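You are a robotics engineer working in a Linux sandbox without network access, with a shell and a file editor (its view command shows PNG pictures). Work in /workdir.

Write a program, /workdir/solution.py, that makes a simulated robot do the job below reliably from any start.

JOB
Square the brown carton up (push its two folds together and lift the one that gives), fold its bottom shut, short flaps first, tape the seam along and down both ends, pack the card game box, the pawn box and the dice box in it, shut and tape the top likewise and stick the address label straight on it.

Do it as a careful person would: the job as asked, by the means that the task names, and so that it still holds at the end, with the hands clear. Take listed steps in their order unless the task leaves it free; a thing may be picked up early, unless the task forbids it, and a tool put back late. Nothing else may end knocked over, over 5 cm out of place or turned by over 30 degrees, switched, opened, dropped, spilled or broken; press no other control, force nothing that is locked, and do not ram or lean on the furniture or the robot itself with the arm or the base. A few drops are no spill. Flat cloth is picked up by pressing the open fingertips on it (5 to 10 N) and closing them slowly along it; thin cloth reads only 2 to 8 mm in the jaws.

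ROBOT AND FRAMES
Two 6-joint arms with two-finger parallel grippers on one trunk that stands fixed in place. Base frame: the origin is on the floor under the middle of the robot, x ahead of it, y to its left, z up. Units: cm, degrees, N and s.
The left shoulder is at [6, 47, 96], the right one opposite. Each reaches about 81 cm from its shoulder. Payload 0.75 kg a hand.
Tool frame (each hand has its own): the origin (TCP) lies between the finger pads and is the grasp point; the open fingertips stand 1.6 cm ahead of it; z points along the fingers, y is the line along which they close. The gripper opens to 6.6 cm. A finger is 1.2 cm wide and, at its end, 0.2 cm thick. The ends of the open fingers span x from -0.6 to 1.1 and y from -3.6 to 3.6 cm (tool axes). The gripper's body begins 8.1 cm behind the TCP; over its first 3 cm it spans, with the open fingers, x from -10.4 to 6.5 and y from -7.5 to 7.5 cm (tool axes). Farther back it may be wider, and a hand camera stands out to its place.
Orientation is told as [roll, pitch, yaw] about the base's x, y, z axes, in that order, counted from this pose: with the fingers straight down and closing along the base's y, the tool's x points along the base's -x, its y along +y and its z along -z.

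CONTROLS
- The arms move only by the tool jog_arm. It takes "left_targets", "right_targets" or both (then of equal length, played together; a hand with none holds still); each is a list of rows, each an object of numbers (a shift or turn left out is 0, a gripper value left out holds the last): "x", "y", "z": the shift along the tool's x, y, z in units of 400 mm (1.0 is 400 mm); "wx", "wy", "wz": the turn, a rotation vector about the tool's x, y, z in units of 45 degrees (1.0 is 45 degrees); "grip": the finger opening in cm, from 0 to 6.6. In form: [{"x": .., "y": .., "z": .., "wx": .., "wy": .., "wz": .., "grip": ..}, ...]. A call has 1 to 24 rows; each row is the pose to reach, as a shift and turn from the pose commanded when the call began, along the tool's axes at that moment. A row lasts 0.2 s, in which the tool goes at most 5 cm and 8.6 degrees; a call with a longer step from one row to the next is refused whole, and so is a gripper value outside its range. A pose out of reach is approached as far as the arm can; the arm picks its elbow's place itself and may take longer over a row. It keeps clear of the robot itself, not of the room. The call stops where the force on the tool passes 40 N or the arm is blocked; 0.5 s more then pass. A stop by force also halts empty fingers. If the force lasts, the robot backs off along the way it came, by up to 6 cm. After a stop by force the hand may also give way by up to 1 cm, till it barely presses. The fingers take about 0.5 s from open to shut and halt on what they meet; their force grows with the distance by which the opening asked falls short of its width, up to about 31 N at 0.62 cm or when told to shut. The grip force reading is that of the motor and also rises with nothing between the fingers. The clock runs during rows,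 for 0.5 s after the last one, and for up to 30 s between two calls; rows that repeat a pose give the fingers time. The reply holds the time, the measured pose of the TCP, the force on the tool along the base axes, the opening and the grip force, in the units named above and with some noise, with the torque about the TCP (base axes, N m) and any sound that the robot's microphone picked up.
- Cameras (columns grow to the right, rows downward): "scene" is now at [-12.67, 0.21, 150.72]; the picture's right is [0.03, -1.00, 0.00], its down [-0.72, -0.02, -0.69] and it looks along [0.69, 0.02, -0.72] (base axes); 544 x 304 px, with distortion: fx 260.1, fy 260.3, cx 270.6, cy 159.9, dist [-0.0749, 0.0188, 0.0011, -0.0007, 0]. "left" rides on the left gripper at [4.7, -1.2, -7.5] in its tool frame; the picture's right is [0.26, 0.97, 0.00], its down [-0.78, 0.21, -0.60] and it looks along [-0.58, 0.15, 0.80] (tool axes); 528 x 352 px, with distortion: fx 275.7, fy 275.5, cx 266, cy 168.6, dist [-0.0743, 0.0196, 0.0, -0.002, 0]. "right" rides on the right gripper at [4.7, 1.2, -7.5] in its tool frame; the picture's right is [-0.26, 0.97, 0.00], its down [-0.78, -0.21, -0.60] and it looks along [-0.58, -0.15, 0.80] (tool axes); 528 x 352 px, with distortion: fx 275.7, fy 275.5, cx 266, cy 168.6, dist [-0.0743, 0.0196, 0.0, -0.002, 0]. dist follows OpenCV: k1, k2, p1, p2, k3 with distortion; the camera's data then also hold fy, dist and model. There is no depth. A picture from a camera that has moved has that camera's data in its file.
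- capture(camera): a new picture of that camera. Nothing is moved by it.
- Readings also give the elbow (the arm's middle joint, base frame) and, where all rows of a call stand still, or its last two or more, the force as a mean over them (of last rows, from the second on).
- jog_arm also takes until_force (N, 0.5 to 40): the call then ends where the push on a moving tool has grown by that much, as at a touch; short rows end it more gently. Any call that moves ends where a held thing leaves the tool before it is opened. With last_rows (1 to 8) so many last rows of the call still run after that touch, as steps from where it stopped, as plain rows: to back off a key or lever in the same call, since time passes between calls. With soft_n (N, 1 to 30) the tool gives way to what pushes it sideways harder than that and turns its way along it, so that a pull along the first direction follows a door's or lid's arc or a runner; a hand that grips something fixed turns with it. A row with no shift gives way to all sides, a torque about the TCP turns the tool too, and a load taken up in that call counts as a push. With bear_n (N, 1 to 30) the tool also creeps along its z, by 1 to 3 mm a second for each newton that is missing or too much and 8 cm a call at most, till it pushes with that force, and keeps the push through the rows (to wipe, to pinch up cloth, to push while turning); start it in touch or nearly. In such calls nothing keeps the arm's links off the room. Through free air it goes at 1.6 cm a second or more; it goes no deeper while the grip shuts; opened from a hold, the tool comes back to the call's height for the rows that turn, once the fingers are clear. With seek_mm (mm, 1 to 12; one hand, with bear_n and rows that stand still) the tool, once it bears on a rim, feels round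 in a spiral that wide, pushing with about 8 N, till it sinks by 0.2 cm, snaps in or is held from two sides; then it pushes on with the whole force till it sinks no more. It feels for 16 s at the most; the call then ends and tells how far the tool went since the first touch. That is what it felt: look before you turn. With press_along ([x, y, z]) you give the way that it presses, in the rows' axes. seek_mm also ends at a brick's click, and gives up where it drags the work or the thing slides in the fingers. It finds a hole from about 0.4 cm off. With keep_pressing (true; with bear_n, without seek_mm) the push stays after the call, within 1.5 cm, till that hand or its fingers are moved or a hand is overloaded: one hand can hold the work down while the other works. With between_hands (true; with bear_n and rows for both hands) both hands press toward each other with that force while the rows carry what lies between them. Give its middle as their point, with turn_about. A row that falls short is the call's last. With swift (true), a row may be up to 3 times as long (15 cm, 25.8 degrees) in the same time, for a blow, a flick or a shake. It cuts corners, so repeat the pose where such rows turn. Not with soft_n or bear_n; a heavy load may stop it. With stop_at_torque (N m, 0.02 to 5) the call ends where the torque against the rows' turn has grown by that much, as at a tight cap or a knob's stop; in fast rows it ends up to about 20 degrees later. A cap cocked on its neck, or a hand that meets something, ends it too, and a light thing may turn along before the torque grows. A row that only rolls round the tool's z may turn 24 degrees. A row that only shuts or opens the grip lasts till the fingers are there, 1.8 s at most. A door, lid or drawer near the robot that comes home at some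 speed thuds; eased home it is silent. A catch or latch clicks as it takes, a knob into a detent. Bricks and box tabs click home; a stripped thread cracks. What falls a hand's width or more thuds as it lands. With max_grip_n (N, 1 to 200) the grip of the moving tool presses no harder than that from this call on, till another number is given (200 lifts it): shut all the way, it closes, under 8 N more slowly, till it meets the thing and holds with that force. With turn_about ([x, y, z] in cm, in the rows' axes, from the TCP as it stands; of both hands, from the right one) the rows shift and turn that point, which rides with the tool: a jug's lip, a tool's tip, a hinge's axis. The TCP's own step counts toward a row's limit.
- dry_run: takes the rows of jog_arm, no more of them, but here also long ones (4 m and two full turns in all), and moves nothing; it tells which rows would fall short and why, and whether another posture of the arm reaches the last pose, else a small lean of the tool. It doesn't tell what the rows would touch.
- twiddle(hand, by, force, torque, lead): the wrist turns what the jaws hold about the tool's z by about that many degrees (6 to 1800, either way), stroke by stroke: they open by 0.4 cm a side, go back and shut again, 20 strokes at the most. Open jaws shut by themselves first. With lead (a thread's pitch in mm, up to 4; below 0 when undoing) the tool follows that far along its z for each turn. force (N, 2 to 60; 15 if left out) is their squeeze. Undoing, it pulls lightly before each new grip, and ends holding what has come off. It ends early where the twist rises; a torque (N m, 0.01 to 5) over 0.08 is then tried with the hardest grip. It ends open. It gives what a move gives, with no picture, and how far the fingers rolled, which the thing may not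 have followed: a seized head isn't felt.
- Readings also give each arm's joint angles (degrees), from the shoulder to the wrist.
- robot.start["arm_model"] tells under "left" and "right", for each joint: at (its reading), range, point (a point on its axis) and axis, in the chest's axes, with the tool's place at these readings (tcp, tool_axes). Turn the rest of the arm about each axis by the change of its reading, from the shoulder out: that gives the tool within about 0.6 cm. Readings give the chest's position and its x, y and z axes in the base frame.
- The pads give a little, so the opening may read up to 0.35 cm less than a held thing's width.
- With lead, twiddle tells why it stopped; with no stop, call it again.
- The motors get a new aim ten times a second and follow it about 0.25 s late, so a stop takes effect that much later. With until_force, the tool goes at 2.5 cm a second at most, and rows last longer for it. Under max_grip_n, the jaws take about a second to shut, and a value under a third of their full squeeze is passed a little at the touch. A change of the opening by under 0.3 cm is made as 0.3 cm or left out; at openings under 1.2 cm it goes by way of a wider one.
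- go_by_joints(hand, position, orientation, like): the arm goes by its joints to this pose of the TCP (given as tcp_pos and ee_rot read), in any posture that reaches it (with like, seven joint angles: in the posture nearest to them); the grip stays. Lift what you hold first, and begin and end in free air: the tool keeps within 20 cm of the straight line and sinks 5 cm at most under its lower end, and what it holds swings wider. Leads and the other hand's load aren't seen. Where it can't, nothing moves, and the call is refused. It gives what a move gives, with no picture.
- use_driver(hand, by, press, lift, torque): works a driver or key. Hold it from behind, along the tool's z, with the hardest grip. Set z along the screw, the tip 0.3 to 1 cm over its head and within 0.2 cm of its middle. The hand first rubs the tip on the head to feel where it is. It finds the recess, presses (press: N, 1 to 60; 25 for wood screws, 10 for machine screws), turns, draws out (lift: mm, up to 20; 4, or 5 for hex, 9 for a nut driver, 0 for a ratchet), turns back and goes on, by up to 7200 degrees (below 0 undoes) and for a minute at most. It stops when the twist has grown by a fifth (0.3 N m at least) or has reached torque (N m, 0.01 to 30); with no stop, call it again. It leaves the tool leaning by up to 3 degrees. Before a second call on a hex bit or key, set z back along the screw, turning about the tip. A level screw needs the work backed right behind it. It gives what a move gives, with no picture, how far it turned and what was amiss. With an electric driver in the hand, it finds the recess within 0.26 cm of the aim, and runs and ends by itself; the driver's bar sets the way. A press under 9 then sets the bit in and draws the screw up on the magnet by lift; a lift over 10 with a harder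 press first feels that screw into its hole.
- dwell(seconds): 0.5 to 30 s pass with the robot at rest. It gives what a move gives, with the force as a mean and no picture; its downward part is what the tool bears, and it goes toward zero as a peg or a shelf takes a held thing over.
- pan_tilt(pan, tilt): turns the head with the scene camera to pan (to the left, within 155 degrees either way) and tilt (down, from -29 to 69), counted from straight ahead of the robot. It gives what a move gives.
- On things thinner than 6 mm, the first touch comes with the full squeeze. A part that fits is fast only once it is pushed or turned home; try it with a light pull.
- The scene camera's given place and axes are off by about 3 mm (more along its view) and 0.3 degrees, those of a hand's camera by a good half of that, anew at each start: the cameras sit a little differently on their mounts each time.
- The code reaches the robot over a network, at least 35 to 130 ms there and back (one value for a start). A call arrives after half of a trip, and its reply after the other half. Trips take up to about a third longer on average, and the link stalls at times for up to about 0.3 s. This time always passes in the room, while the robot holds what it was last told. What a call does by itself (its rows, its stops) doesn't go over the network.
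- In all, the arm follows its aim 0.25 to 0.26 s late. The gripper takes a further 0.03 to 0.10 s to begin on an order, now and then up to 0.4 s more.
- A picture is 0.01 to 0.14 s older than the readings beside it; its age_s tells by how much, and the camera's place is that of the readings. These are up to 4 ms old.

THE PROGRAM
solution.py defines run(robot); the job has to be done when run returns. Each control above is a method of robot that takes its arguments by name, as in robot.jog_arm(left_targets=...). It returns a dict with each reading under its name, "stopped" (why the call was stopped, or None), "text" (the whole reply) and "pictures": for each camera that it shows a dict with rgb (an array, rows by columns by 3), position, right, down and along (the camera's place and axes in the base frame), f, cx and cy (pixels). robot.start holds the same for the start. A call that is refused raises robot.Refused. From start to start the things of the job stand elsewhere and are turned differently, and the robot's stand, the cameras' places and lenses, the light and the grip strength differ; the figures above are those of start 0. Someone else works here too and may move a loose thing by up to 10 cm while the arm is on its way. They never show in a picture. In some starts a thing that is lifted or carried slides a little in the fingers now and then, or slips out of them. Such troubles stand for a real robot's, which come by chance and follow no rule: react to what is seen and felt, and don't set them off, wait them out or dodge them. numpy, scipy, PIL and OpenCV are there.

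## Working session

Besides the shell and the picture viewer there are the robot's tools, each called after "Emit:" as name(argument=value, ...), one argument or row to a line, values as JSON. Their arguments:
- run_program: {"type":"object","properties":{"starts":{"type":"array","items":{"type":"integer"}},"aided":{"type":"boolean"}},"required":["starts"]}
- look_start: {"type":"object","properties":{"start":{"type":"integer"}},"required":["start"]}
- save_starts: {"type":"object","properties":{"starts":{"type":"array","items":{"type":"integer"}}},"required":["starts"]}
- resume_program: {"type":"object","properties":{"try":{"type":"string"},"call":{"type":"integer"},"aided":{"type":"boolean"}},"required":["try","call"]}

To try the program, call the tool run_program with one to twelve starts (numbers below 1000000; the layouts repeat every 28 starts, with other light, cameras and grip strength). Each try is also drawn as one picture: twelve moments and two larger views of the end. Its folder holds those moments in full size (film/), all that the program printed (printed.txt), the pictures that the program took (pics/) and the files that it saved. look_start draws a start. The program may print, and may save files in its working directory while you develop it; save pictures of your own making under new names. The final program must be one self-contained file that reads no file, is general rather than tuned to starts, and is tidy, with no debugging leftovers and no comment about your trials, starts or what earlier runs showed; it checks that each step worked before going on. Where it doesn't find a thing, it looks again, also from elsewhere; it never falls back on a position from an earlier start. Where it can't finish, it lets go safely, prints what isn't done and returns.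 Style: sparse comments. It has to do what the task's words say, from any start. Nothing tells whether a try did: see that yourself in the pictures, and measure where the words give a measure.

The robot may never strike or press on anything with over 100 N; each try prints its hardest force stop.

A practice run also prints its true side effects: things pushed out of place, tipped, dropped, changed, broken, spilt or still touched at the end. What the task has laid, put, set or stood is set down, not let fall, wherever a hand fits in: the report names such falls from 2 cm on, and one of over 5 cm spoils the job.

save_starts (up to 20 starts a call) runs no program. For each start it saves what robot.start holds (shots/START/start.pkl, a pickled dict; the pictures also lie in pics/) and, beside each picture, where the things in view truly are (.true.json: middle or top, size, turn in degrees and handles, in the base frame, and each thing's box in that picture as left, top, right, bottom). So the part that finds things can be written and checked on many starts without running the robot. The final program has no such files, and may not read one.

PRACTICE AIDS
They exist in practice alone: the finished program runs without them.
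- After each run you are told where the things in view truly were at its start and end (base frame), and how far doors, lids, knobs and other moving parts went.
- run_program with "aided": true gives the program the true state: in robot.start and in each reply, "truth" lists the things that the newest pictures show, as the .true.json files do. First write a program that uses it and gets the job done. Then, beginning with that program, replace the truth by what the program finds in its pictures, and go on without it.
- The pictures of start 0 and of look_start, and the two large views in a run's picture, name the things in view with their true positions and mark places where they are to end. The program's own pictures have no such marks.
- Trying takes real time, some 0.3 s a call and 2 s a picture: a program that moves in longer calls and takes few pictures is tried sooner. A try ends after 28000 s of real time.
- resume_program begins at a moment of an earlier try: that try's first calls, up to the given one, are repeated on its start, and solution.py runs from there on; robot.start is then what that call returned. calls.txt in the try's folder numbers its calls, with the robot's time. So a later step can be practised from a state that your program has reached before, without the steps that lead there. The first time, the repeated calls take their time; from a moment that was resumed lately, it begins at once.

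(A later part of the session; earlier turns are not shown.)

View /workdir/tmp/m.png

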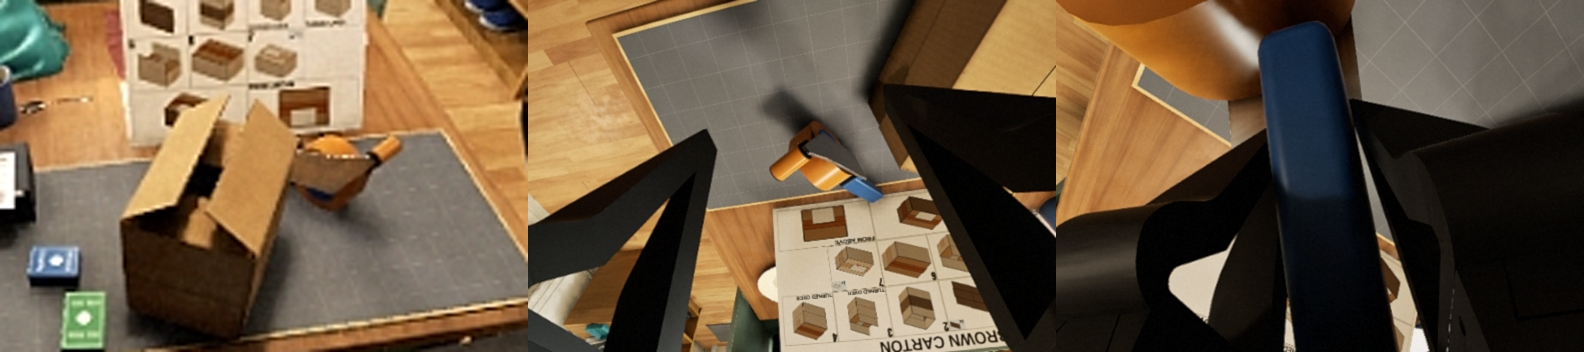

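```bash
cd /workdir && ./ends 118 && python3 flakes.py; wc -l solution.py; diff -rq src old/src_117; grep -n "open(\|truth\|pickle\|imwrite\|#dev" solution.py | head; cat ends
```

```text
unused ['__matmul__']
attributes only stored []
2108 solution.py
#!/usr/bin/env python3
# ends RUN: taped bottom, packed carton, taped top and end of each start -> tmp/m.png
import sys,glob,os,cv2,numpy as np
tiles=[]
for d in sorted(glob.glob(f'/workdir/runs/{sys.argv[1]}_*')):
    ps=sorted(glob.glob(d+'/pics/*.png'),key=lambda p:int(os.path.basename(p).split('_')[0])); n=[int(os.path.basename(p).split('_')[0]) for p in ps]
    taped=[k for k in range(1,len(ps)) if n[k]-n[k-1]>35 and 'right' in os.path.basename(ps[k-1])]
    pick=[ps[taped[0]],ps[taped[-1]],ps[-1]] if taped else [ps[-1]]*3
    row=np.hstack([cv2.resize(cv2.imread(p)[105:225,218:328],None,fx=1.6,fy=1.6,interpolation=cv2.INTER_CUBIC) for p in pick])
    row=(255*(row/255.)**0.8).astype(np.uint8)
    cv2.putText(row,d.split('start')[1],(3,14),0,0.5,(0,255,255),1); tiles.append(np.pad(row,((0,4),(0,8),(0,0))))
while len(tiles)%3: tiles.append(0*tiles[0])
cv2.imwrite('/workdir/tmp/m.png',np.vstack([np.hstack(tiles[k:k+3]) for k in range(0,len(tiles),3)]))
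```

View /workdir/tmp/m.png

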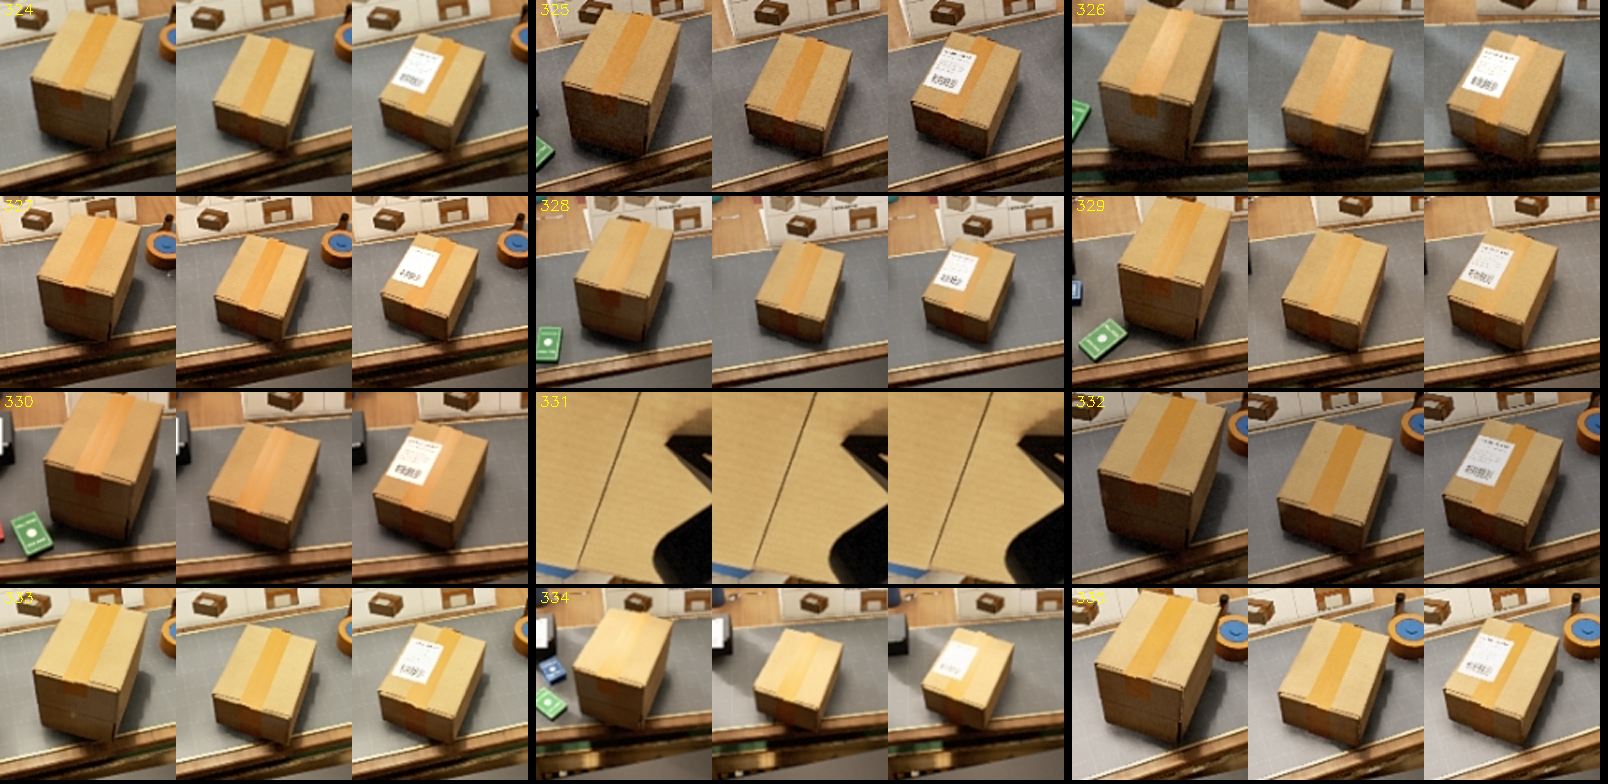

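Emit:
run_program(
  starts=[336,337,338,339,340,341,342,343,344,345,346,347],
)

```text
start 336: the program ran to its end; ended at 1098 s after 639 calls; force stops 0; side effects: none; picture: runs/119_start336/film.png
truly, at the start (base frame, cm): brown carton middle [46.4, -9.3, 76.1], turned -97.0 degrees; card game box middle [38.0, 9.3, 77.0], turned -94.0 degrees; brown carton inside top [42.0, -8.8, 84.2], turned -97.0 degrees; pawn box middle [53.7, 5.5, 77.4], turned -16.0 degrees; dice box middle [33.9, 17.3, 76.9], turned -115.0 degrees; address label middle [60.5, 16.8, 83.4], turned -97.0 degrees; brown carton front bottom flap middle [37.4, -8.3, 76.1], turned to 0.0 degrees (shut 90.0, open 0.0); brown carton left bottom flap middle [38.1, -5.3, 76.7], turned to 0.0 degrees (shut 90.0, open 0.0); brown carton back bottom flap middle [35.6, -24.2, 77.0], turned to 0.0 degrees (shut 90.0, open 0.0); brown carton left wall middle [46.8, -6.3, 76.7], turned to 2.0 degrees (shut 90.0, open 0.0); brown carton back wall middle [44.6, -25.2, 77.0], turned to 178.0 degrees (shut 90.0, open 0.0); packing board middle [47.5, -17.5, 75.4], turned -97.0 degrees; brown carton left top flap middle [55.5, -7.3, 76.7], turned to 0.0 degrees (shut 90.0, open 0.0); brown carton front top flap middle [55.5, -10.4, 76.1], turned to 0.0 degrees (shut 90.0, open 0.0); brown carton back top flap middle [53.7, -26.2, 77.0], turned to 0.0 degrees (shut 90.0, open 0.0); label feeder middle [63.1, 16.5, 79.6], turned -97.0 degrees
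truly, at the end (base frame, cm): brown carton middle [39.4, -19.8, 81.1], turned 147.0 degrees; address label middle [46.3, -9.9, 86.4], turned -122.0 degrees; blue tape gun middle [43.2, -48.4, 78.8], turned 4.0 degrees
truly, parts that move: brown carton front bottom flap turns from 90 (shut) to 0 (open) degrees: 0 at the start, 0 to 90.4 on the way, 90 at the end; brown carton left bottom flap turns from 90 (shut) to 0 (open) degrees: 0 at the start, 0 to 157.9 on the way, 89.8 at the end; brown carton back bottom flap turns from 90 (shut) to 0 (open) degrees: 0 at the start, -2.5 to 90.5 on the way, 90 at the end; brown carton left wall turns from 90 (shut) to 0 (open) degrees: 2 at the start, 2 to 135 on the way, 92.1 at the end; brown carton back wall turns from 90 (shut) to 0 (open) degrees: 178 at the start, 45 to 178 on the way, 87.9 at the end; brown carton left top flap turns from 90 (shut) to 0 (open) degrees: 0 at the start, 0 to 157.7 on the way, 94.9 at the end; brown carton front top flap turns from 90 (shut) to 0 (open) degrees: 0 at the start, -4.5 to 90.5 on the way, 90.3 at the end; brown carton back top flap turns from 90 (shut) to 0 (open) degrees: 0 at the start, -1.9 to 90.4 on the way, 90.4 at the end
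the left arm was stopped: stopped (left hand): the held thing left the tool; the commanded pose is now the measured one; trying again
the tape gun slipped out of the fingers
The carton is packed, taped and labelled.

start 337: the program ran to its end; ended at 959 s after 539 calls; force stops 0; side effects: none; picture: runs/119_start337/film.png
truly, at the start (base frame, cm): card game box middle [38.9, 5.6, 77.0], turned -77.0 degrees; brown carton inside top [44.1, -12.8, 84.2], turned -104.0 degrees; pawn box middle [52.5, 20.9, 77.4], turned 122.0 degrees; dice box middle [47.3, 14.3, 76.9], turned -101.0 degrees; address label middle [65.8, 10.1, 83.4], turned -104.0 degrees; brown carton front bottom flap middle [39.6, -11.6, 76.1], turned to 0.0 degrees (shut 90.0, open 0.0); brown carton left bottom flap middle [40.7, -8.8, 76.7], turned to 0.0 degrees (shut 90.0, open 0.0); brown carton back bottom flap middle [35.7, -27.1, 77.0], turned to 0.0 degrees (shut 90.0, open 0.0); brown carton left wall middle [49.2, -10.9, 76.7], turned to 2.0 degrees (shut 90.0, open 0.0); packing board middle [48.4, -22.1, 75.4], turned -104.0 degrees; brown carton back wall middle [44.5, -29.4, 77.0], turned to 178.0 degrees (shut 90.0, open 0.0); brown carton left top flap middle [57.7, -13.1, 76.7], turned to 0.0 degrees (shut 90.0, open 0.0); brown carton front top flap middle [57.3, -16.1, 76.1], turned to 0.0 degrees (shut 90.0, open 0.0); brown carton back top flap middle [53.4, -31.6, 77.0], turned to 0.0 degrees (shut 90.0, open 0.0); blue tape gun middle [40.1, -52.6, 78.8], turned -4.0 degrees; label feeder middle [68.4, 9.5, 79.6], turned -104.0 degrees
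truly, at the end (base frame, cm): brown carton middle [39.1, -20.3, 81.1], turned 146.0 degrees; address label middle [45.8, -10.5, 86.4], turned -123.0 degrees; blue tape gun middle [41.6, -52.8, 78.8], turned -2.0 degrees
truly, parts that move: brown carton front bottom flap turns from 90 (shut) to 0 (open) degrees: 0 at the start, 0 to 90.4 on the way, 90.1 at the end; brown carton left bottom flap turns from 90 (shut) to 0 (open) degrees: 0 at the start, 0 to 158.4 on the way, 89.8 at the end; brown carton back bottom flap turns from 90 (shut) to 0 (open) degrees: 0 at the start, -2.4 to 90.4 on the way, 90.1 at the end; brown carton left wall turns from 90 (shut) to 0 (open) degrees: 2 at the start, 2 to 135 on the way, 92.1 at the end; brown carton back wall turns from 90 (shut) to 0 (open) degrees: 178 at the start, 45 to 178 on the way, 87.9 at the end; brown carton left top flap turns from 90 (shut) to 0 (open) degrees: 0 at the start, 0 to 157.1 on the way, 95.5 at the end; brown carton front top flap turns from 90 (shut) to 0 (open) degrees: 0 at the start, -4.4 to 90.4 on the way, 90.3 at the end; brown carton back top flap turns from 90 (shut) to 0 (open) degrees: 0 at the start, -1.5 to 90.4 on the way, 90.4 at the end
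The carton is packed, taped and labelled.

start 338: the program ran to its end; ended at 999 s after 575 calls; force stops 0; side effects: none; picture: runs/119_start338/film.png
truly, at the start (base frame, cm): brown carton middle [48.9, 2.4, 76.1], turned -75.0 degrees; card game box middle [34.2, 16.6, 77.0], turned -72.0 degrees; brown carton inside top [44.6, 1.2, 84.2], turned -75.0 degrees; pawn box middle [45.4, 19.5, 77.4], turned -72.0 degrees; dice box middle [30.3, 25.0, 76.9], turned 99.0 degrees; address label middle [52.4, 31.8, 83.4], turned -75.0 degrees; brown carton front bottom flap middle [40.1, 0.0, 76.1], turned to 0.0 degrees (shut 90.0, open 0.0); brown carton left bottom flap middle [39.7, 3.0, 76.7], turned to 0.0 degrees (shut 90.0, open 0.0); brown carton back bottom flap middle [44.2, -15.4, 77.0], turned to 0.0 degrees (shut 90.0, open 0.0); brown carton left wall middle [48.1, 5.3, 76.7], turned to 2.0 degrees (shut 90.0, open 0.0); packing board middle [52.9, -4.9, 75.4], turned -75.0 degrees; brown carton back wall middle [53.0, -13.1, 77.0], turned to 178.0 degrees (shut 90.0, open 0.0); brown carton left top flap middle [56.6, 7.5, 76.7], turned to 0.0 degrees (shut 90.0, open 0.0); brown carton front top flap middle [57.7, 4.7, 76.1], turned to 0.0 degrees (shut 90.0, open 0.0); brown carton back top flap middle [61.8, -10.7, 77.0], turned to 0.0 degrees (shut 90.0, open 0.0); label feeder middle [55.0, 32.4, 79.6], turned -75.0 degrees
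truly, at the end (base frame, cm): brown carton middle [39.9, -18.2, 81.1], turned 147.0 degrees; address label middle [46.4, -8.5, 86.4], turned -123.0 degrees
truly, parts that move: brown carton front bottom flap turns from 90 (shut) to 0 (open) degrees: 0 at the start, 0 to 90.4 on the way, 90.1 at the end; brown carton left bottom flap turns from 90 (shut) to 0 (open) degrees: 0 at the start, 0 to 159 on the way, 89.8 at the end; brown carton back bottom flap turns from 90 (shut) to 0 (open) degrees: 0 at the start, -2.6 to 90.5 on the way, 90.1 at the end; brown carton left wall turns from 90 (shut) to 0 (open) degrees: 2 at the start, 2 to 135 on the way, 92.1 at the end; brown carton back wall turns from 90 (shut) to 0 (open) degrees: 178 at the start, 45 to 178 on the way, 87.9 at the end; brown carton left top flap turns from 90 (shut) to 0 (open) degrees: 0 at the start, 0 to 157.8 on the way, 94.2 at the end; brown carton front top flap turns from 90 (shut) to 0 (open) degrees: 0 at the start, -4.1 to 90.5 on the way, 90.3 at the end; brown carton back top flap turns from 90 (shut) to 0 (open) degrees: 0 at the start, -2.2 to 90.4 on the way, 90.4 at the end
The carton is packed, taped and labelled.

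start 339: the program ran to its end; ended at 984 s after 572 calls; force stops 0; side effects: none; picture: runs/119_start339/film.png
truly, at the start (base frame, cm): brown carton middle [45.7, -15.3, 76.1], turned -76.0 degrees; card game box middle [31.8, 3.7, 77.0], turned -12.0 degrees; brown carton inside top [41.4, -16.4, 84.2], turned -76.0 degrees; pawn box middle [50.6, 2.4, 77.4], turned -6.0 degrees; dice box middle [36.0, 21.2, 76.9], turned 96.0 degrees; address label middle [56.5, 15.9, 83.4], turned -85.0 degrees; brown carton left bottom flap middle [36.5, -14.5, 76.7], turned to 0.0 degrees (shut 90.0, open 0.0); brown carton front bottom flap middle [36.9, -17.5, 76.1], turned to 0.0 degrees (shut 90.0, open 0.0); brown carton left wall middle [45.0, -12.3, 76.7], turned to 2.0 degrees (shut 90.0, open 0.0); label feeder middle [59.0, 16.1, 79.6], turned -85.0 degrees; brown carton back bottom flap middle [40.8, -33.0, 77.0], turned to 0.0 degrees (shut 90.0, open 0.0); brown carton left top flap middle [53.4, -10.2, 76.7], turned to 0.0 degrees (shut 90.0, open 0.0); packing board middle [50.4, -20.2, 75.4], turned -85.0 degrees; brown carton front top flap middle [54.6, -13.0, 76.1], turned to 0.0 degrees (shut 90.0, open 0.0); brown carton back wall middle [49.6, -30.8, 77.0], turned to 178.0 degrees (shut 90.0, open 0.0); brown carton back top flap middle [58.5, -28.5, 77.0], turned to 0.0 degrees (shut 90.0, open 0.0)
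truly, at the end (base frame, cm): brown carton middle [38.2, -19.8, 81.1], turned 145.0 degrees; address label middle [45.5, -10.0, 86.4], turned -124.0 degrees; blue tape gun middle [53.1, -51.7, 78.8], turned 15.0 degrees
truly, parts that move: brown carton left bottom flap turns from 90 (shut) to 0 (open) degrees: 0 at the start, 0 to 159.5 on the way, 89.8 at the end; brown carton front bottom flap turns from 90 (shut) to 0 (open) degrees: 0 at the start, 0 to 90.4 on the way, 90.1 at the end; brown carton left wall turns from 90 (shut) to 0 (open) degrees: 2 at the start, 2 to 135 on the way, 92.1 at the end; brown carton back bottom flap turns from 90 (shut) to 0 (open) degrees: 0 at the start, -2.4 to 90.5 on the way, 90.1 at the end; brown carton left top flap turns from 90 (shut) to 0 (open) degrees: 0 at the start, 0 to 155 on the way, 94 at the end; brown carton front top flap turns from 90 (shut) to 0 (open) degrees: 0 at the start, -4.6 to 90.4 on the way, 90.3 at the end; brown carton back wall turns from 90 (shut) to 0 (open) degrees: 178 at the start, 45 to 178 on the way, 87.9 at the end; brown carton back top flap turns from 90 (shut) to 0 (open) degrees: 0 at the start, -2.3 to 90.4 on the way, 90.4 at the end
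the pawn box has moved; trying again
The carton is packed, taped and labelled.

start 340: the program ran to its end; ended at 1052 s after 626 calls; force stops 0; side effects: none; picture: runs/119_start340/film.png
truly, at the start (base frame, cm): brown carton middle [42.6, 0.4, 76.1], turned -86.0 degrees; card game box middle [26.3, 18.7, 77.0], turned 16.0 degrees; brown carton inside top [38.2, 0.1, 84.2], turned -86.0 degrees; pawn box middle [42.5, 17.9, 77.4], turned -83.0 degrees; dice box middle [30.6, 28.6, 76.9], turned 96.0 degrees; address label middle [51.8, 28.5, 83.4], turned -86.0 degrees; brown carton left bottom flap middle [33.7, 2.8, 76.7], turned to 0.0 degrees (shut 90.0, open 0.0); brown carton front bottom flap middle [33.5, -0.2, 76.1], turned to 0.0 degrees (shut 90.0, open 0.0); brown carton back bottom flap middle [34.5, -16.2, 77.0], turned to 0.0 degrees (shut 90.0, open 0.0); brown carton left wall middle [42.4, 3.4, 76.7], turned to 2.0 degrees (shut 90.0, open 0.0); label feeder middle [54.4, 28.7, 79.6], turned -86.0 degrees; brown carton back wall middle [43.6, -15.6, 77.0], turned to 178.0 degrees (shut 90.0, open 0.0); packing board middle [45.1, -7.5, 75.4], turned -86.0 degrees; brown carton left top flap middle [51.1, 3.9, 76.7], turned to 0.0 degrees (shut 90.0, open 0.0); brown carton front top flap middle [51.7, 1.0, 76.1], turned to 0.0 degrees (shut 90.0, open 0.0); brown carton back top flap middle [52.8, -15.0, 77.0], turned to 0.0 degrees (shut 90.0, open 0.0)
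truly, at the end (base frame, cm): brown carton middle [38.0, -20.1, 81.1], turned 146.0 degrees; address label middle [45.1, -10.1, 86.4], turned -123.0 degrees; blue tape gun middle [47.7, -38.7, 78.8], turned 18.0 degrees
truly, parts that move: brown carton left bottom flap turns from 90 (shut) to 0 (open) degrees: 0 at the start, 0 to 157.1 on the way, 89.8 at the end; brown carton front bottom flap turns from 90 (shut) to 0 (open) degrees: 0 at the start, 0 to 90.4 on the way, 90.1 at the end; brown carton back bottom flap turns from 90 (shut) to 0 (open) degrees: 0 at the start, -2.4 to 90.4 on the way, 90.1 at the end; brown carton left wall turns from 90 (shut) to 0 (open) degrees: 2 at the start, 2 to 135 on the way, 92.1 at the end; brown carton back wall turns from 90 (shut) to 0 (open) degrees: 178 at the start, 45 to 178 on the way, 87.9 at the end; brown carton left top flap turns from 90 (shut) to 0 (open) degrees: 0 at the start, 0 to 156.3 on the way, 94.8 at the end; brown carton front top flap turns from 90 (shut) to 0 (open) degrees: 0 at the start, -5 to 90.4 on the way, 90.3 at the end; brown carton back top flap turns from 90 (shut) to 0 (open) degrees: 0 at the start, -1.9 to 90.4 on the way, 90.4 at the end
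the pawn box has moved; trying again
The carton is packed, taped and labelled.

start 341: the program ran to its end; ended at 963 s after 555 calls; force stops 0; side effects: none; picture: runs/119_start341/film.png
truly, at the start (base frame, cm): brown carton middle [48.7, -11.5, 76.1], turned -91.0 degrees; card game box middle [31.7, 11.2, 77.0], turned -156.0 degrees; brown carton inside top [44.3, -11.5, 84.2], turned -91.0 degrees; pawn box middle [42.0, 9.6, 77.4], turned 151.0 degrees; dice box middle [29.0, 20.7, 76.9], turned -86.0 degrees; address label middle [52.6, 13.1, 83.4], turned -88.0 degrees; brown carton left bottom flap middle [40.0, -8.4, 76.7], turned to 0.0 degrees (shut 90.0, open 0.0); brown carton front bottom flap middle [39.6, -11.4, 76.1], turned to 0.0 degrees (shut 90.0, open 0.0); brown carton back bottom flap middle [39.4, -27.4, 77.0], turned to 0.0 degrees (shut 90.0, open 0.0); label feeder middle [55.2, 13.2, 79.6], turned -88.0 degrees; brown carton left wall middle [48.8, -8.5, 76.7], turned to 2.0 degrees (shut 90.0, open 0.0); packing board middle [44.8, -22.7, 75.4], turned -88.0 degrees; brown carton back wall middle [48.5, -27.5, 77.0], turned to 178.0 degrees (shut 90.0, open 0.0); brown carton left top flap middle [57.5, -8.6, 76.7], turned to 0.0 degrees (shut 90.0, open 0.0)
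truly, at the end (base frame, cm): brown carton middle [38.1, -19.6, 81.1], turned 146.0 degrees; address label middle [45.2, -9.6, 86.4], turned -124.0 degrees; blue tape gun middle [46.3, -54.1, 78.8], turned 13.0 degrees
truly, parts that move: brown carton left bottom flap turns from 90 (shut) to 0 (open) degrees: 0 at the start, 0 to 157.1 on the way, 89.8 at the end; brown carton front bottom flap turns from 90 (shut) to 0 (open) degrees: 0 at the start, -0.1 to 90.4 on the way, 90 at the end; brown carton back bottom flap turns from 90 (shut) to 0 (open) degrees: 0 at the start, -2.5 to 90.4 on the way, 90 at the end; brown carton left wall turns from 90 (shut) to 0 (open) degrees: 2 at the start, 2 to 135 on the way, 92.1 at the end; brown carton back wall turns from 90 (shut) to 0 (open) degrees: 178 at the start, 45 to 178 on the way, 87.9 at the end; brown carton left top flap turns from 90 (shut) to 0 (open) degrees: 0 at the start, 0 to 155.5 on the way, 94.4 at the end; brown carton back top flap turns from 90 (shut) to 0 (open) degrees: 0 at the start, -2.3 to 90.4 on the way, 90.2 at the end; brown carton front top flap turns from 90 (shut) to 0 (open) degrees: 0 at the start, -4.2 to 90.4 on the way, 90.3 at the end
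The carton is packed, taped and labelled.

start 342: the program ran to its end; ended at 971 s after 563 calls; force stops 0; side effects: none; picture: runs/119_start342/film.png
truly, at the start (base frame, cm): brown carton middle [44.6, -4.2, 76.1], turned -83.0 degrees; card game box middle [32.9, 15.3, 77.0], turned 49.0 degrees; brown carton inside top [40.2, -4.7, 84.2], turned -83.0 degrees; pawn box middle [43.5, 25.5, 77.4], turned 27.0 degrees; dice box middle [27.5, 28.3, 76.9], turned -156.0 degrees; address label middle [52.3, 24.4, 83.4], turned -83.0 degrees; label feeder middle [54.9, 24.7, 79.6], turned -83.0 degrees; brown carton left bottom flap middle [35.6, -2.2, 76.7], turned to 0.0 degrees (shut 90.0, open 0.0); brown carton front bottom flap middle [35.6, -5.3, 76.1], turned to 0.0 degrees (shut 90.0, open 0.0); brown carton back bottom flap middle [37.4, -21.1, 77.0], turned to 0.0 degrees (shut 90.0, open 0.0); brown carton left wall middle [44.3, -1.2, 76.7], turned to 2.0 degrees (shut 90.0, open 0.0); packing board middle [47.6, -11.9, 75.4], turned -83.0 degrees; brown carton back wall middle [46.5, -20.1, 77.0], turned to 178.0 degrees (shut 90.0, open 0.0); brown carton left top flap middle [53.0, -0.2, 76.7], turned to 0.0 degrees (shut 90.0, open 0.0); brown carton front top flap middle [53.7, -3.1, 76.1], turned to 0.0 degrees (shut 90.0, open 0.0); brown carton back top flap middle [55.6, -19.0, 77.0], turned to 0.0 degrees (shut 90.0, open 0.0)
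truly, at the end (base frame, cm): brown carton middle [38.7, -19.8, 81.1], turned 147.0 degrees; address label middle [45.2, -9.4, 86.4], turned -123.0 degrees; blue tape gun middle [51.5, -43.5, 78.8], turned 19.0 degrees
truly, parts that move: brown carton left bottom flap turns from 90 (shut) to 0 (open) degrees: 0 at the start, 0 to 156.9 on the way, 89.8 at the end; brown carton front bottom flap turns from 90 (shut) to 0 (open) degrees: 0 at the start, 0 to 90.4 on the way, 90 at the end; brown carton back bottom flap turns from 90 (shut) to 0 (open) degrees: 0 at the start, -2.4 to 90.4 on the way, 90.1 at the end; brown carton left wall turns from 90 (shut) to 0 (open) degrees: 2 at the start, 2 to 135 on the way, 92.1 at the end; brown carton back wall turns from 90 (shut) to 0 (open) degrees: 178 at the start, 45 to 178 on the way, 87.9 at the end; brown carton left top flap turns from 90 (shut) to 0 (open) degrees: 0 at the start, 0 to 155.6 on the way, 94.4 at the end; brown carton front top flap turns from 90 (shut) to 0 (open) degrees: 0 at the start, -4.7 to 90.4 on the way, 90.3 at the end; brown carton back top flap turns from 90 (shut) to 0 (open) degrees: 0 at the start, -1.2 to 90.4 on the way, 90.4 at the end
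The carton is packed, taped and labelled.

start 343: the program ran to its end; ended at 976 s after 570 calls; force stops 0; side effects: none; picture: runs/119_start343/film.png
truly, at the start (base frame, cm): brown carton middle [45.6, -5.2, 76.1], turned -84.0 degrees; card game box middle [30.2, 16.4, 77.0], turned 118.0 degrees; brown carton inside top [41.1, -5.6, 84.2], turned -84.0 degrees; pawn box middle [55.9, 10.7, 77.4], turned -96.0 degrees; dice box middle [30.1, 27.5, 76.9], turned -127.0 degrees; address label middle [53.9, 23.3, 83.4], turned -84.0 degrees; brown carton left bottom flap middle [36.6, -3.0, 76.7], turned to 0.0 degrees (shut 90.0, open 0.0); brown carton front bottom flap middle [36.5, -6.0, 76.1], turned to 0.0 degrees (shut 90.0, open 0.0); brown carton left wall middle [45.3, -2.2, 76.7], turned to 2.0 degrees (shut 90.0, open 0.0); brown carton back bottom flap middle [38.0, -22.0, 77.0], turned to 0.0 degrees (shut 90.0, open 0.0); packing board middle [48.3, -12.9, 75.4], turned -84.0 degrees; brown carton back wall middle [47.1, -21.1, 77.0], turned to 178.0 degrees (shut 90.0, open 0.0); brown carton left top flap middle [54.0, -1.3, 76.7], turned to 0.0 degrees (shut 90.0, open 0.0); brown carton front top flap middle [54.7, -4.3, 76.1], turned to 0.0 degrees (shut 90.0, open 0.0); brown carton back top flap middle [56.2, -20.2, 77.0], turned to 0.0 degrees (shut 90.0, open 0.0); label feeder middle [56.4, 23.5, 79.6], turned -84.0 degrees
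truly, at the end (base frame, cm): brown carton middle [37.8, -20.1, 81.1], turned 147.0 degrees; address label middle [44.6, -9.8, 86.4], turned -123.0 degrees; blue tape gun middle [51.8, -44.3, 78.8], turned 17.0 degrees; brown carton front top flap middle [40.0, -16.6, 86.2], turned to 90.3 degrees (shut 90.0, open 0.0)
truly, parts that move: brown carton left bottom flap turns from 90 (shut) to 0 (open) degrees: 0 at the start, 0 to 158.2 on the way, 89.8 at the end; brown carton front bottom flap turns from 90 (shut) to 0 (open) degrees: 0 at the start, 0 to 90.4 on the way, 90 at the end; brown carton left wall turns from 90 (shut) to 0 (open) degrees: 2 at the start, 2 to 135 on the way, 92 at the end; brown carton back bottom flap turns from 90 (shut) to 0 (open) degrees: 0 at the start, -2.4 to 90.4 on the way, 90 at the end; brown carton back wall turns from 90 (shut) to 0 (open) degrees: 178 at the start, 45 to 178 on the way, 88 at the end; brown carton left top flap turns from 90 (shut) to 0 (open) degrees: 0 at the start, 0 to 158 on the way, 95 at the end; brown carton front top flap turns from 90 (shut) to 0 (open) degrees: 0 at the start, -4.6 to 90.4 on the way, 90.3 at the end; brown carton back top flap turns from 90 (shut) to 0 (open) degrees: 0 at the start, -2.2 to 90.4 on the way, 90.4 at the end
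The carton is packed, taped and labelled.

start 344: the program ran to its end; ended at 1017 s after 567 calls; force stops 0; side effects: none; picture: runs/119_start344/film.png
truly, at the start (base frame, cm): brown carton middle [47.1, -10.0, 76.1], turned -94.0 degrees; card game box middle [39.5, 8.6, 77.0], turned 160.0 degrees; brown carton inside top [42.7, -9.7, 84.2], turned -94.0 degrees; pawn box middle [45.2, 25.8, 77.4], turned 166.0 degrees; dice box middle [33.2, 22.2, 76.9], turned -98.0 degrees; address label middle [59.9, 16.7, 83.4], turned -94.0 degrees; brown carton front bottom flap middle [38.0, -9.4, 76.1], turned to 0.0 degrees (shut 90.0, open 0.0); brown carton left bottom flap middle [38.6, -6.4, 76.7], turned to 0.0 degrees (shut 90.0, open 0.0); brown carton back bottom flap middle [37.0, -25.4, 77.0], turned to 0.0 degrees (shut 90.0, open 0.0); brown carton left wall middle [47.3, -7.0, 76.7], turned to 2.0 degrees (shut 90.0, open 0.0); packing board middle [48.6, -18.1, 75.4], turned -94.0 degrees; brown carton back wall middle [46.1, -26.0, 77.0], turned to 178.0 degrees (shut 90.0, open 0.0); brown carton left top flap middle [56.0, -7.6, 76.7], turned to 0.0 degrees (shut 90.0, open 0.0); brown carton front top flap middle [56.2, -10.6, 76.1], turned to 0.0 degrees (shut 90.0, open 0.0); brown carton back top flap middle [55.2, -26.6, 77.0], turned to 0.0 degrees (shut 90.0, open 0.0); label feeder middle [62.5, 16.5, 79.6], turned -94.0 degrees
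truly, at the end (base frame, cm): brown carton middle [37.7, -19.1, 81.1], turned 145.0 degrees; address label middle [45.1, -9.4, 86.4], turned -124.0 degrees; blue tape gun middle [46.7, -49.8, 78.8], turned 7.0 degrees
truly, parts that move: brown carton front bottom flap turns from 90 (shut) to 0 (open) degrees: 0 at the start, 0 to 90.4 on the way, 90.1 at the end; brown carton left bottom flap turns from 90 (shut) to 0 (open) degrees: 0 at the start, 0 to 159.9 on the way, 89.8 at the end; brown carton back bottom flap turns from 90 (shut) to 0 (open) degrees: 0 at the start, -2.5 to 90.5 on the way, 90.1 at the end; brown carton left wall turns from 90 (shut) to 0 (open) degrees: 2 at the start, 2 to 135 on the way, 92.1 at the end; brown carton back wall turns from 90 (shut) to 0 (open) degrees: 178 at the start, 45 to 178 on the way, 87.9 at the end; brown carton left top flap turns from 90 (shut) to 0 (open) degrees: 0 at the start, 0 to 158.2 on the way, 96 at the end; brown carton front top flap turns from 90 (shut) to 0 (open) degrees: 0 at the start, -4.4 to 90.5 on the way, 90.3 at the end; brown carton back top flap turns from 90 (shut) to 0 (open) degrees: 0 at the start, -2.4 to 90.5 on the way, 90.4 at the end
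The carton is packed, taped and labelled.

start 345: the program ran to its end; ended at 971 s after 573 calls; force stops 0; side effects: none; picture: runs/119_start345/film.png
truly, at the start (base frame, cm): brown carton middle [45.6, -16.4, 76.1], turned -94.0 degrees; card game box middle [34.3, 7.2, 77.0], turned 110.0 degrees; brown carton inside top [41.2, -16.0, 84.2], turned -94.0 degrees; pawn box middle [45.5, 5.0, 77.4], turned 143.0 degrees; dice box middle [39.0, 15.5, 76.9], turned -76.0 degrees; address label middle [58.7, 10.2, 83.4], turned -94.0 degrees; brown carton back bottom flap middle [35.3, -31.6, 77.0], turned to 0.0 degrees (shut 90.0, open 0.0); brown carton back wall middle [44.4, -32.3, 77.0], turned to 178.0 degrees (shut 90.0, open 0.0); brown carton front bottom flap middle [36.5, -15.7, 76.1], turned to 0.0 degrees (shut 90.0, open 0.0); packing board middle [47.0, -24.5, 75.4], turned -94.0 degrees; brown carton left bottom flap middle [37.1, -12.7, 76.7], turned to 0.0 degrees (shut 90.0, open 0.0); brown carton left wall middle [45.9, -13.4, 76.7], turned to 2.0 degrees (shut 90.0, open 0.0); brown carton back top flap middle [53.5, -33.0, 77.0], turned to 0.0 degrees (shut 90.0, open 0.0); brown carton front top flap middle [54.7, -17.1, 76.1], turned to 0.0 degrees (shut 90.0, open 0.0); brown carton left top flap middle [54.6, -14.0, 76.7], turned to 0.0 degrees (shut 90.0, open 0.0); label feeder middle [61.3, 10.0, 79.6], turned -94.0 degrees
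truly, at the end (base frame, cm): brown carton middle [37.6, -19.6, 81.1], turned 144.0 degrees; address label middle [45.0, -9.7, 86.4], turned -125.0 degrees; blue tape gun middle [45.3, -56.0, 78.8], turned 7.0 degrees
truly, parts that move: brown carton back bottom flap turns from 90 (shut) to 0 (open) degrees: 0 at the start, -2.6 to 90.4 on the way, 90.1 at the end; brown carton back wall turns from 90 (shut) to 0 (open) degrees: 178 at the start, 45 to 178 on the way, 87.9 at the end; brown carton front bottom flap turns from 90 (shut) to 0 (open) degrees: 0 at the start, 0 to 90.5 on the way, 90.1 at the end; brown carton left bottom flap turns from 90 (shut) to 0 (open) degrees: 0 at the start, 0 to 158.1 on the way, 89.8 at the end; brown carton left wall turns from 90 (shut) to 0 (open) degrees: 2 at the start, 2 to 135 on the way, 92.1 at the end; brown carton back top flap turns from 90 (shut) to 0 (open) degrees: 0 at the start, -1.5 to 90.5 on the way, 90.4 at the end; brown carton front top flap turns from 90 (shut) to 0 (open) degrees: 0 at the start, -4 to 90.5 on the way, 90.3 at the end; brown carton left top flap turns from 90 (shut) to 0 (open) degrees: 0 at the start, 0 to 158.3 on the way, 96.1 at the end
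the pawn box has moved; trying again
The carton is packed, taped and labelled.

start 346: the program ran to its end; ended at 1063 s after 599 calls; force stops 0; side effects: none; picture: runs/119_start346/film.png
truly, at the start (base frame, cm): brown carton middle [46.4, -7.9, 76.1], turned -79.0 degrees; card game box middle [32.8, 7.2, 77.0], turned -76.0 degrees; brown carton inside top [42.0, -8.8, 84.2], turned -79.0 degrees; pawn box middle [47.2, 8.3, 77.4], turned -99.0 degrees; dice box middle [30.6, 15.5, 76.9], turned 88.0 degrees; address label middle [52.0, 21.1, 83.4], turned -79.0 degrees; brown carton left bottom flap middle [37.3, -6.7, 76.7], turned to 0.0 degrees (shut 90.0, open 0.0); brown carton front bottom flap middle [37.5, -9.7, 76.1], turned to 0.0 degrees (shut 90.0, open 0.0); brown carton left wall middle [45.9, -5.0, 76.7], turned to 2.0 degrees (shut 90.0, open 0.0); label feeder middle [54.5, 21.6, 79.6], turned -79.0 degrees; brown carton back bottom flap middle [40.5, -25.4, 77.0], turned to 0.0 degrees (shut 90.0, open 0.0); packing board middle [49.9, -15.4, 75.4], turned -79.0 degrees; brown carton back wall middle [49.5, -23.6, 77.0], turned to 178.0 degrees (shut 90.0, open 0.0); brown carton left top flap middle [54.4, -3.3, 76.7], turned to 0.0 degrees (shut 90.0, open 0.0); brown carton front top flap middle [55.4, -6.2, 76.1], turned to 0.0 degrees (shut 90.0, open 0.0); brown carton back top flap middle [58.4, -21.9, 77.0], turned to 0.0 degrees (shut 90.0, open 0.0)
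truly, at the end (base frame, cm): brown carton middle [36.8, -20.3, 81.1], turned 145.0 degrees; address label middle [43.8, -10.4, 86.4], turned -125.0 degrees
truly, parts that move: brown carton left bottom flap turns from 90 (shut) to 0 (open) degrees: 0 at the start, 0 to 157.4 on the way, 89.8 at the end; brown carton front bottom flap turns from 90 (shut) to 0 (open) degrees: 0 at the start, 0 to 90.5 on the way, 90.1 at the end; brown carton left wall turns from 90 (shut) to 0 (open) degrees: 2 at the start, 2 to 135 on the way, 92.1 at the end; brown carton back bottom flap turns from 90 (shut) to 0 (open) degrees: 0 at the start, -2.7 to 90.4 on the way, 90.1 at the end; brown carton back wall turns from 90 (shut) to 0 (open) degrees: 178 at the start, 45 to 178 on the way, 87.9 at the end; brown carton left top flap turns from 90 (shut) to 0 (open) degrees: 0 at the start, 0 to 156.6 on the way, 94.3 at the end; brown carton front top flap turns from 90 (shut) to 0 (open) degrees: 0 at the start, -4.8 to 90.5 on the way, 90.3 at the end; brown carton back top flap turns from 90 (shut) to 0 (open) degrees: 0 at the start, -1.5 to 90.4 on the way, 90.4 at the end
the tape gun slipped out of the fingers; trying again
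the pawn box has moved; trying again
The carton is packed, taped and labelled.

start 347: the program ran to its end; ended at 984 s after 557 calls; force stops 0; side effects: none; picture: runs/119_start347/film.png
truly, at the start (base frame, cm): brown carton middle [43.6, -15.0, 76.1], turned -96.0 degrees; card game box middle [35.1, 3.6, 77.0], turned -93.0 degrees; brown carton inside top [39.2, -14.5, 84.2], turned -96.0 degrees; pawn box middle [48.6, -0.7, 77.4], turned 92.0 degrees; dice box middle [33.7, 21.3, 76.9], turned -85.0 degrees; address label middle [57.6, 11.1, 83.4], turned -96.0 degrees; brown carton front bottom flap middle [34.5, -13.9, 76.1], turned to 0.0 degrees (shut 90.0, open 0.0); brown carton left bottom flap middle [35.3, -11.0, 76.7], turned to 0.0 degrees (shut 90.0, open 0.0); brown carton left wall middle [43.9, -12.0, 76.7], turned to 2.0 degrees (shut 90.0, open 0.0); brown carton back bottom flap middle [32.7, -29.8, 77.0], turned to 0.0 degrees (shut 90.0, open 0.0); packing board middle [44.7, -23.1, 75.4], turned -96.0 degrees; brown carton back wall middle [41.8, -30.9, 77.0], turned to 178.0 degrees (shut 90.0, open 0.0); brown carton left top flap middle [52.6, -13.0, 76.7], turned to 0.0 degrees (shut 90.0, open 0.0); brown carton front top flap middle [52.7, -16.0, 76.1], turned to 0.0 degrees (shut 90.0, open 0.0); brown carton back top flap middle [50.9, -31.9, 77.0], turned to 0.0 degrees (shut 90.0, open 0.0); label feeder middle [60.2, 10.8, 79.6], turned -96.0 degrees
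truly, at the end (base frame, cm): brown carton middle [37.4, -20.4, 81.1], turned 146.0 degrees; address label middle [44.2, -10.7, 86.4], turned -123.0 degrees; blue tape gun middle [41.3, -54.6, 78.8], turned 3.0 degrees; brown carton front top flap middle [39.7, -17.0, 86.2], turned to 90.3 degrees (shut 90.0, open 0.0)
truly, parts that move: brown carton front bottom flap turns from 90 (shut) to 0 (open) degrees: 0 at the start, 0 to 90.4 on the way, 90.1 at the end; brown carton left bottom flap turns from 90 (shut) to 0 (open) degrees: 0 at the start, 0 to 159.3 on the way, 89.8 at the end; brown carton left wall turns from 90 (shut) to 0 (open) degrees: 2 at the start, 2 to 135 on the way, 92.1 at the end; brown carton back bottom flap turns from 90 (shut) to 0 (open) degrees: 0 at the start, -2.5 to 90.4 on the way, 90.1 at the end; brown carton back wall turns from 90 (shut) to 0 (open) degrees: 178 at the start, 45 to 178 on the way, 87.9 at the end; brown carton left top flap turns from 90 (shut) to 0 (open) degrees: 0 at the start, 0 to 157.6 on the way, 95.7 at the end; brown carton front top flap turns from 90 (shut) to 0 (open) degrees: 0 at the start, -4.2 to 90.4 on the way, 90.3 at the end; brown carton back top flap turns from 90 (shut) to 0 (open) degrees: 0 at the start, -2 to 90.4 on the way, 90.4 at the end
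The carton is packed, taped and labelled.
```

```bash
cd /workdir && ./ends 119 && for s in 336 346; do echo == $s; cat runs/119_start$s/printed.txt | cut -c1-220; grep -n -i "left the tool\|thud\|stopped" runs/119_start$s/calls.txt | cut -c1-260 | head -40; done
```

```text
== 336
the left arm was stopped: stopped (left hand): the held thing left the tool; the commanded pose is now the measured one; trying again
the tape gun slipped out of the fingers
The carton is packed, taped and labelled.
== 346
the tape gun slipped out of the fingers; trying again
the pawn box has moved; trying again
The carton is packed, taped and labelled.
```

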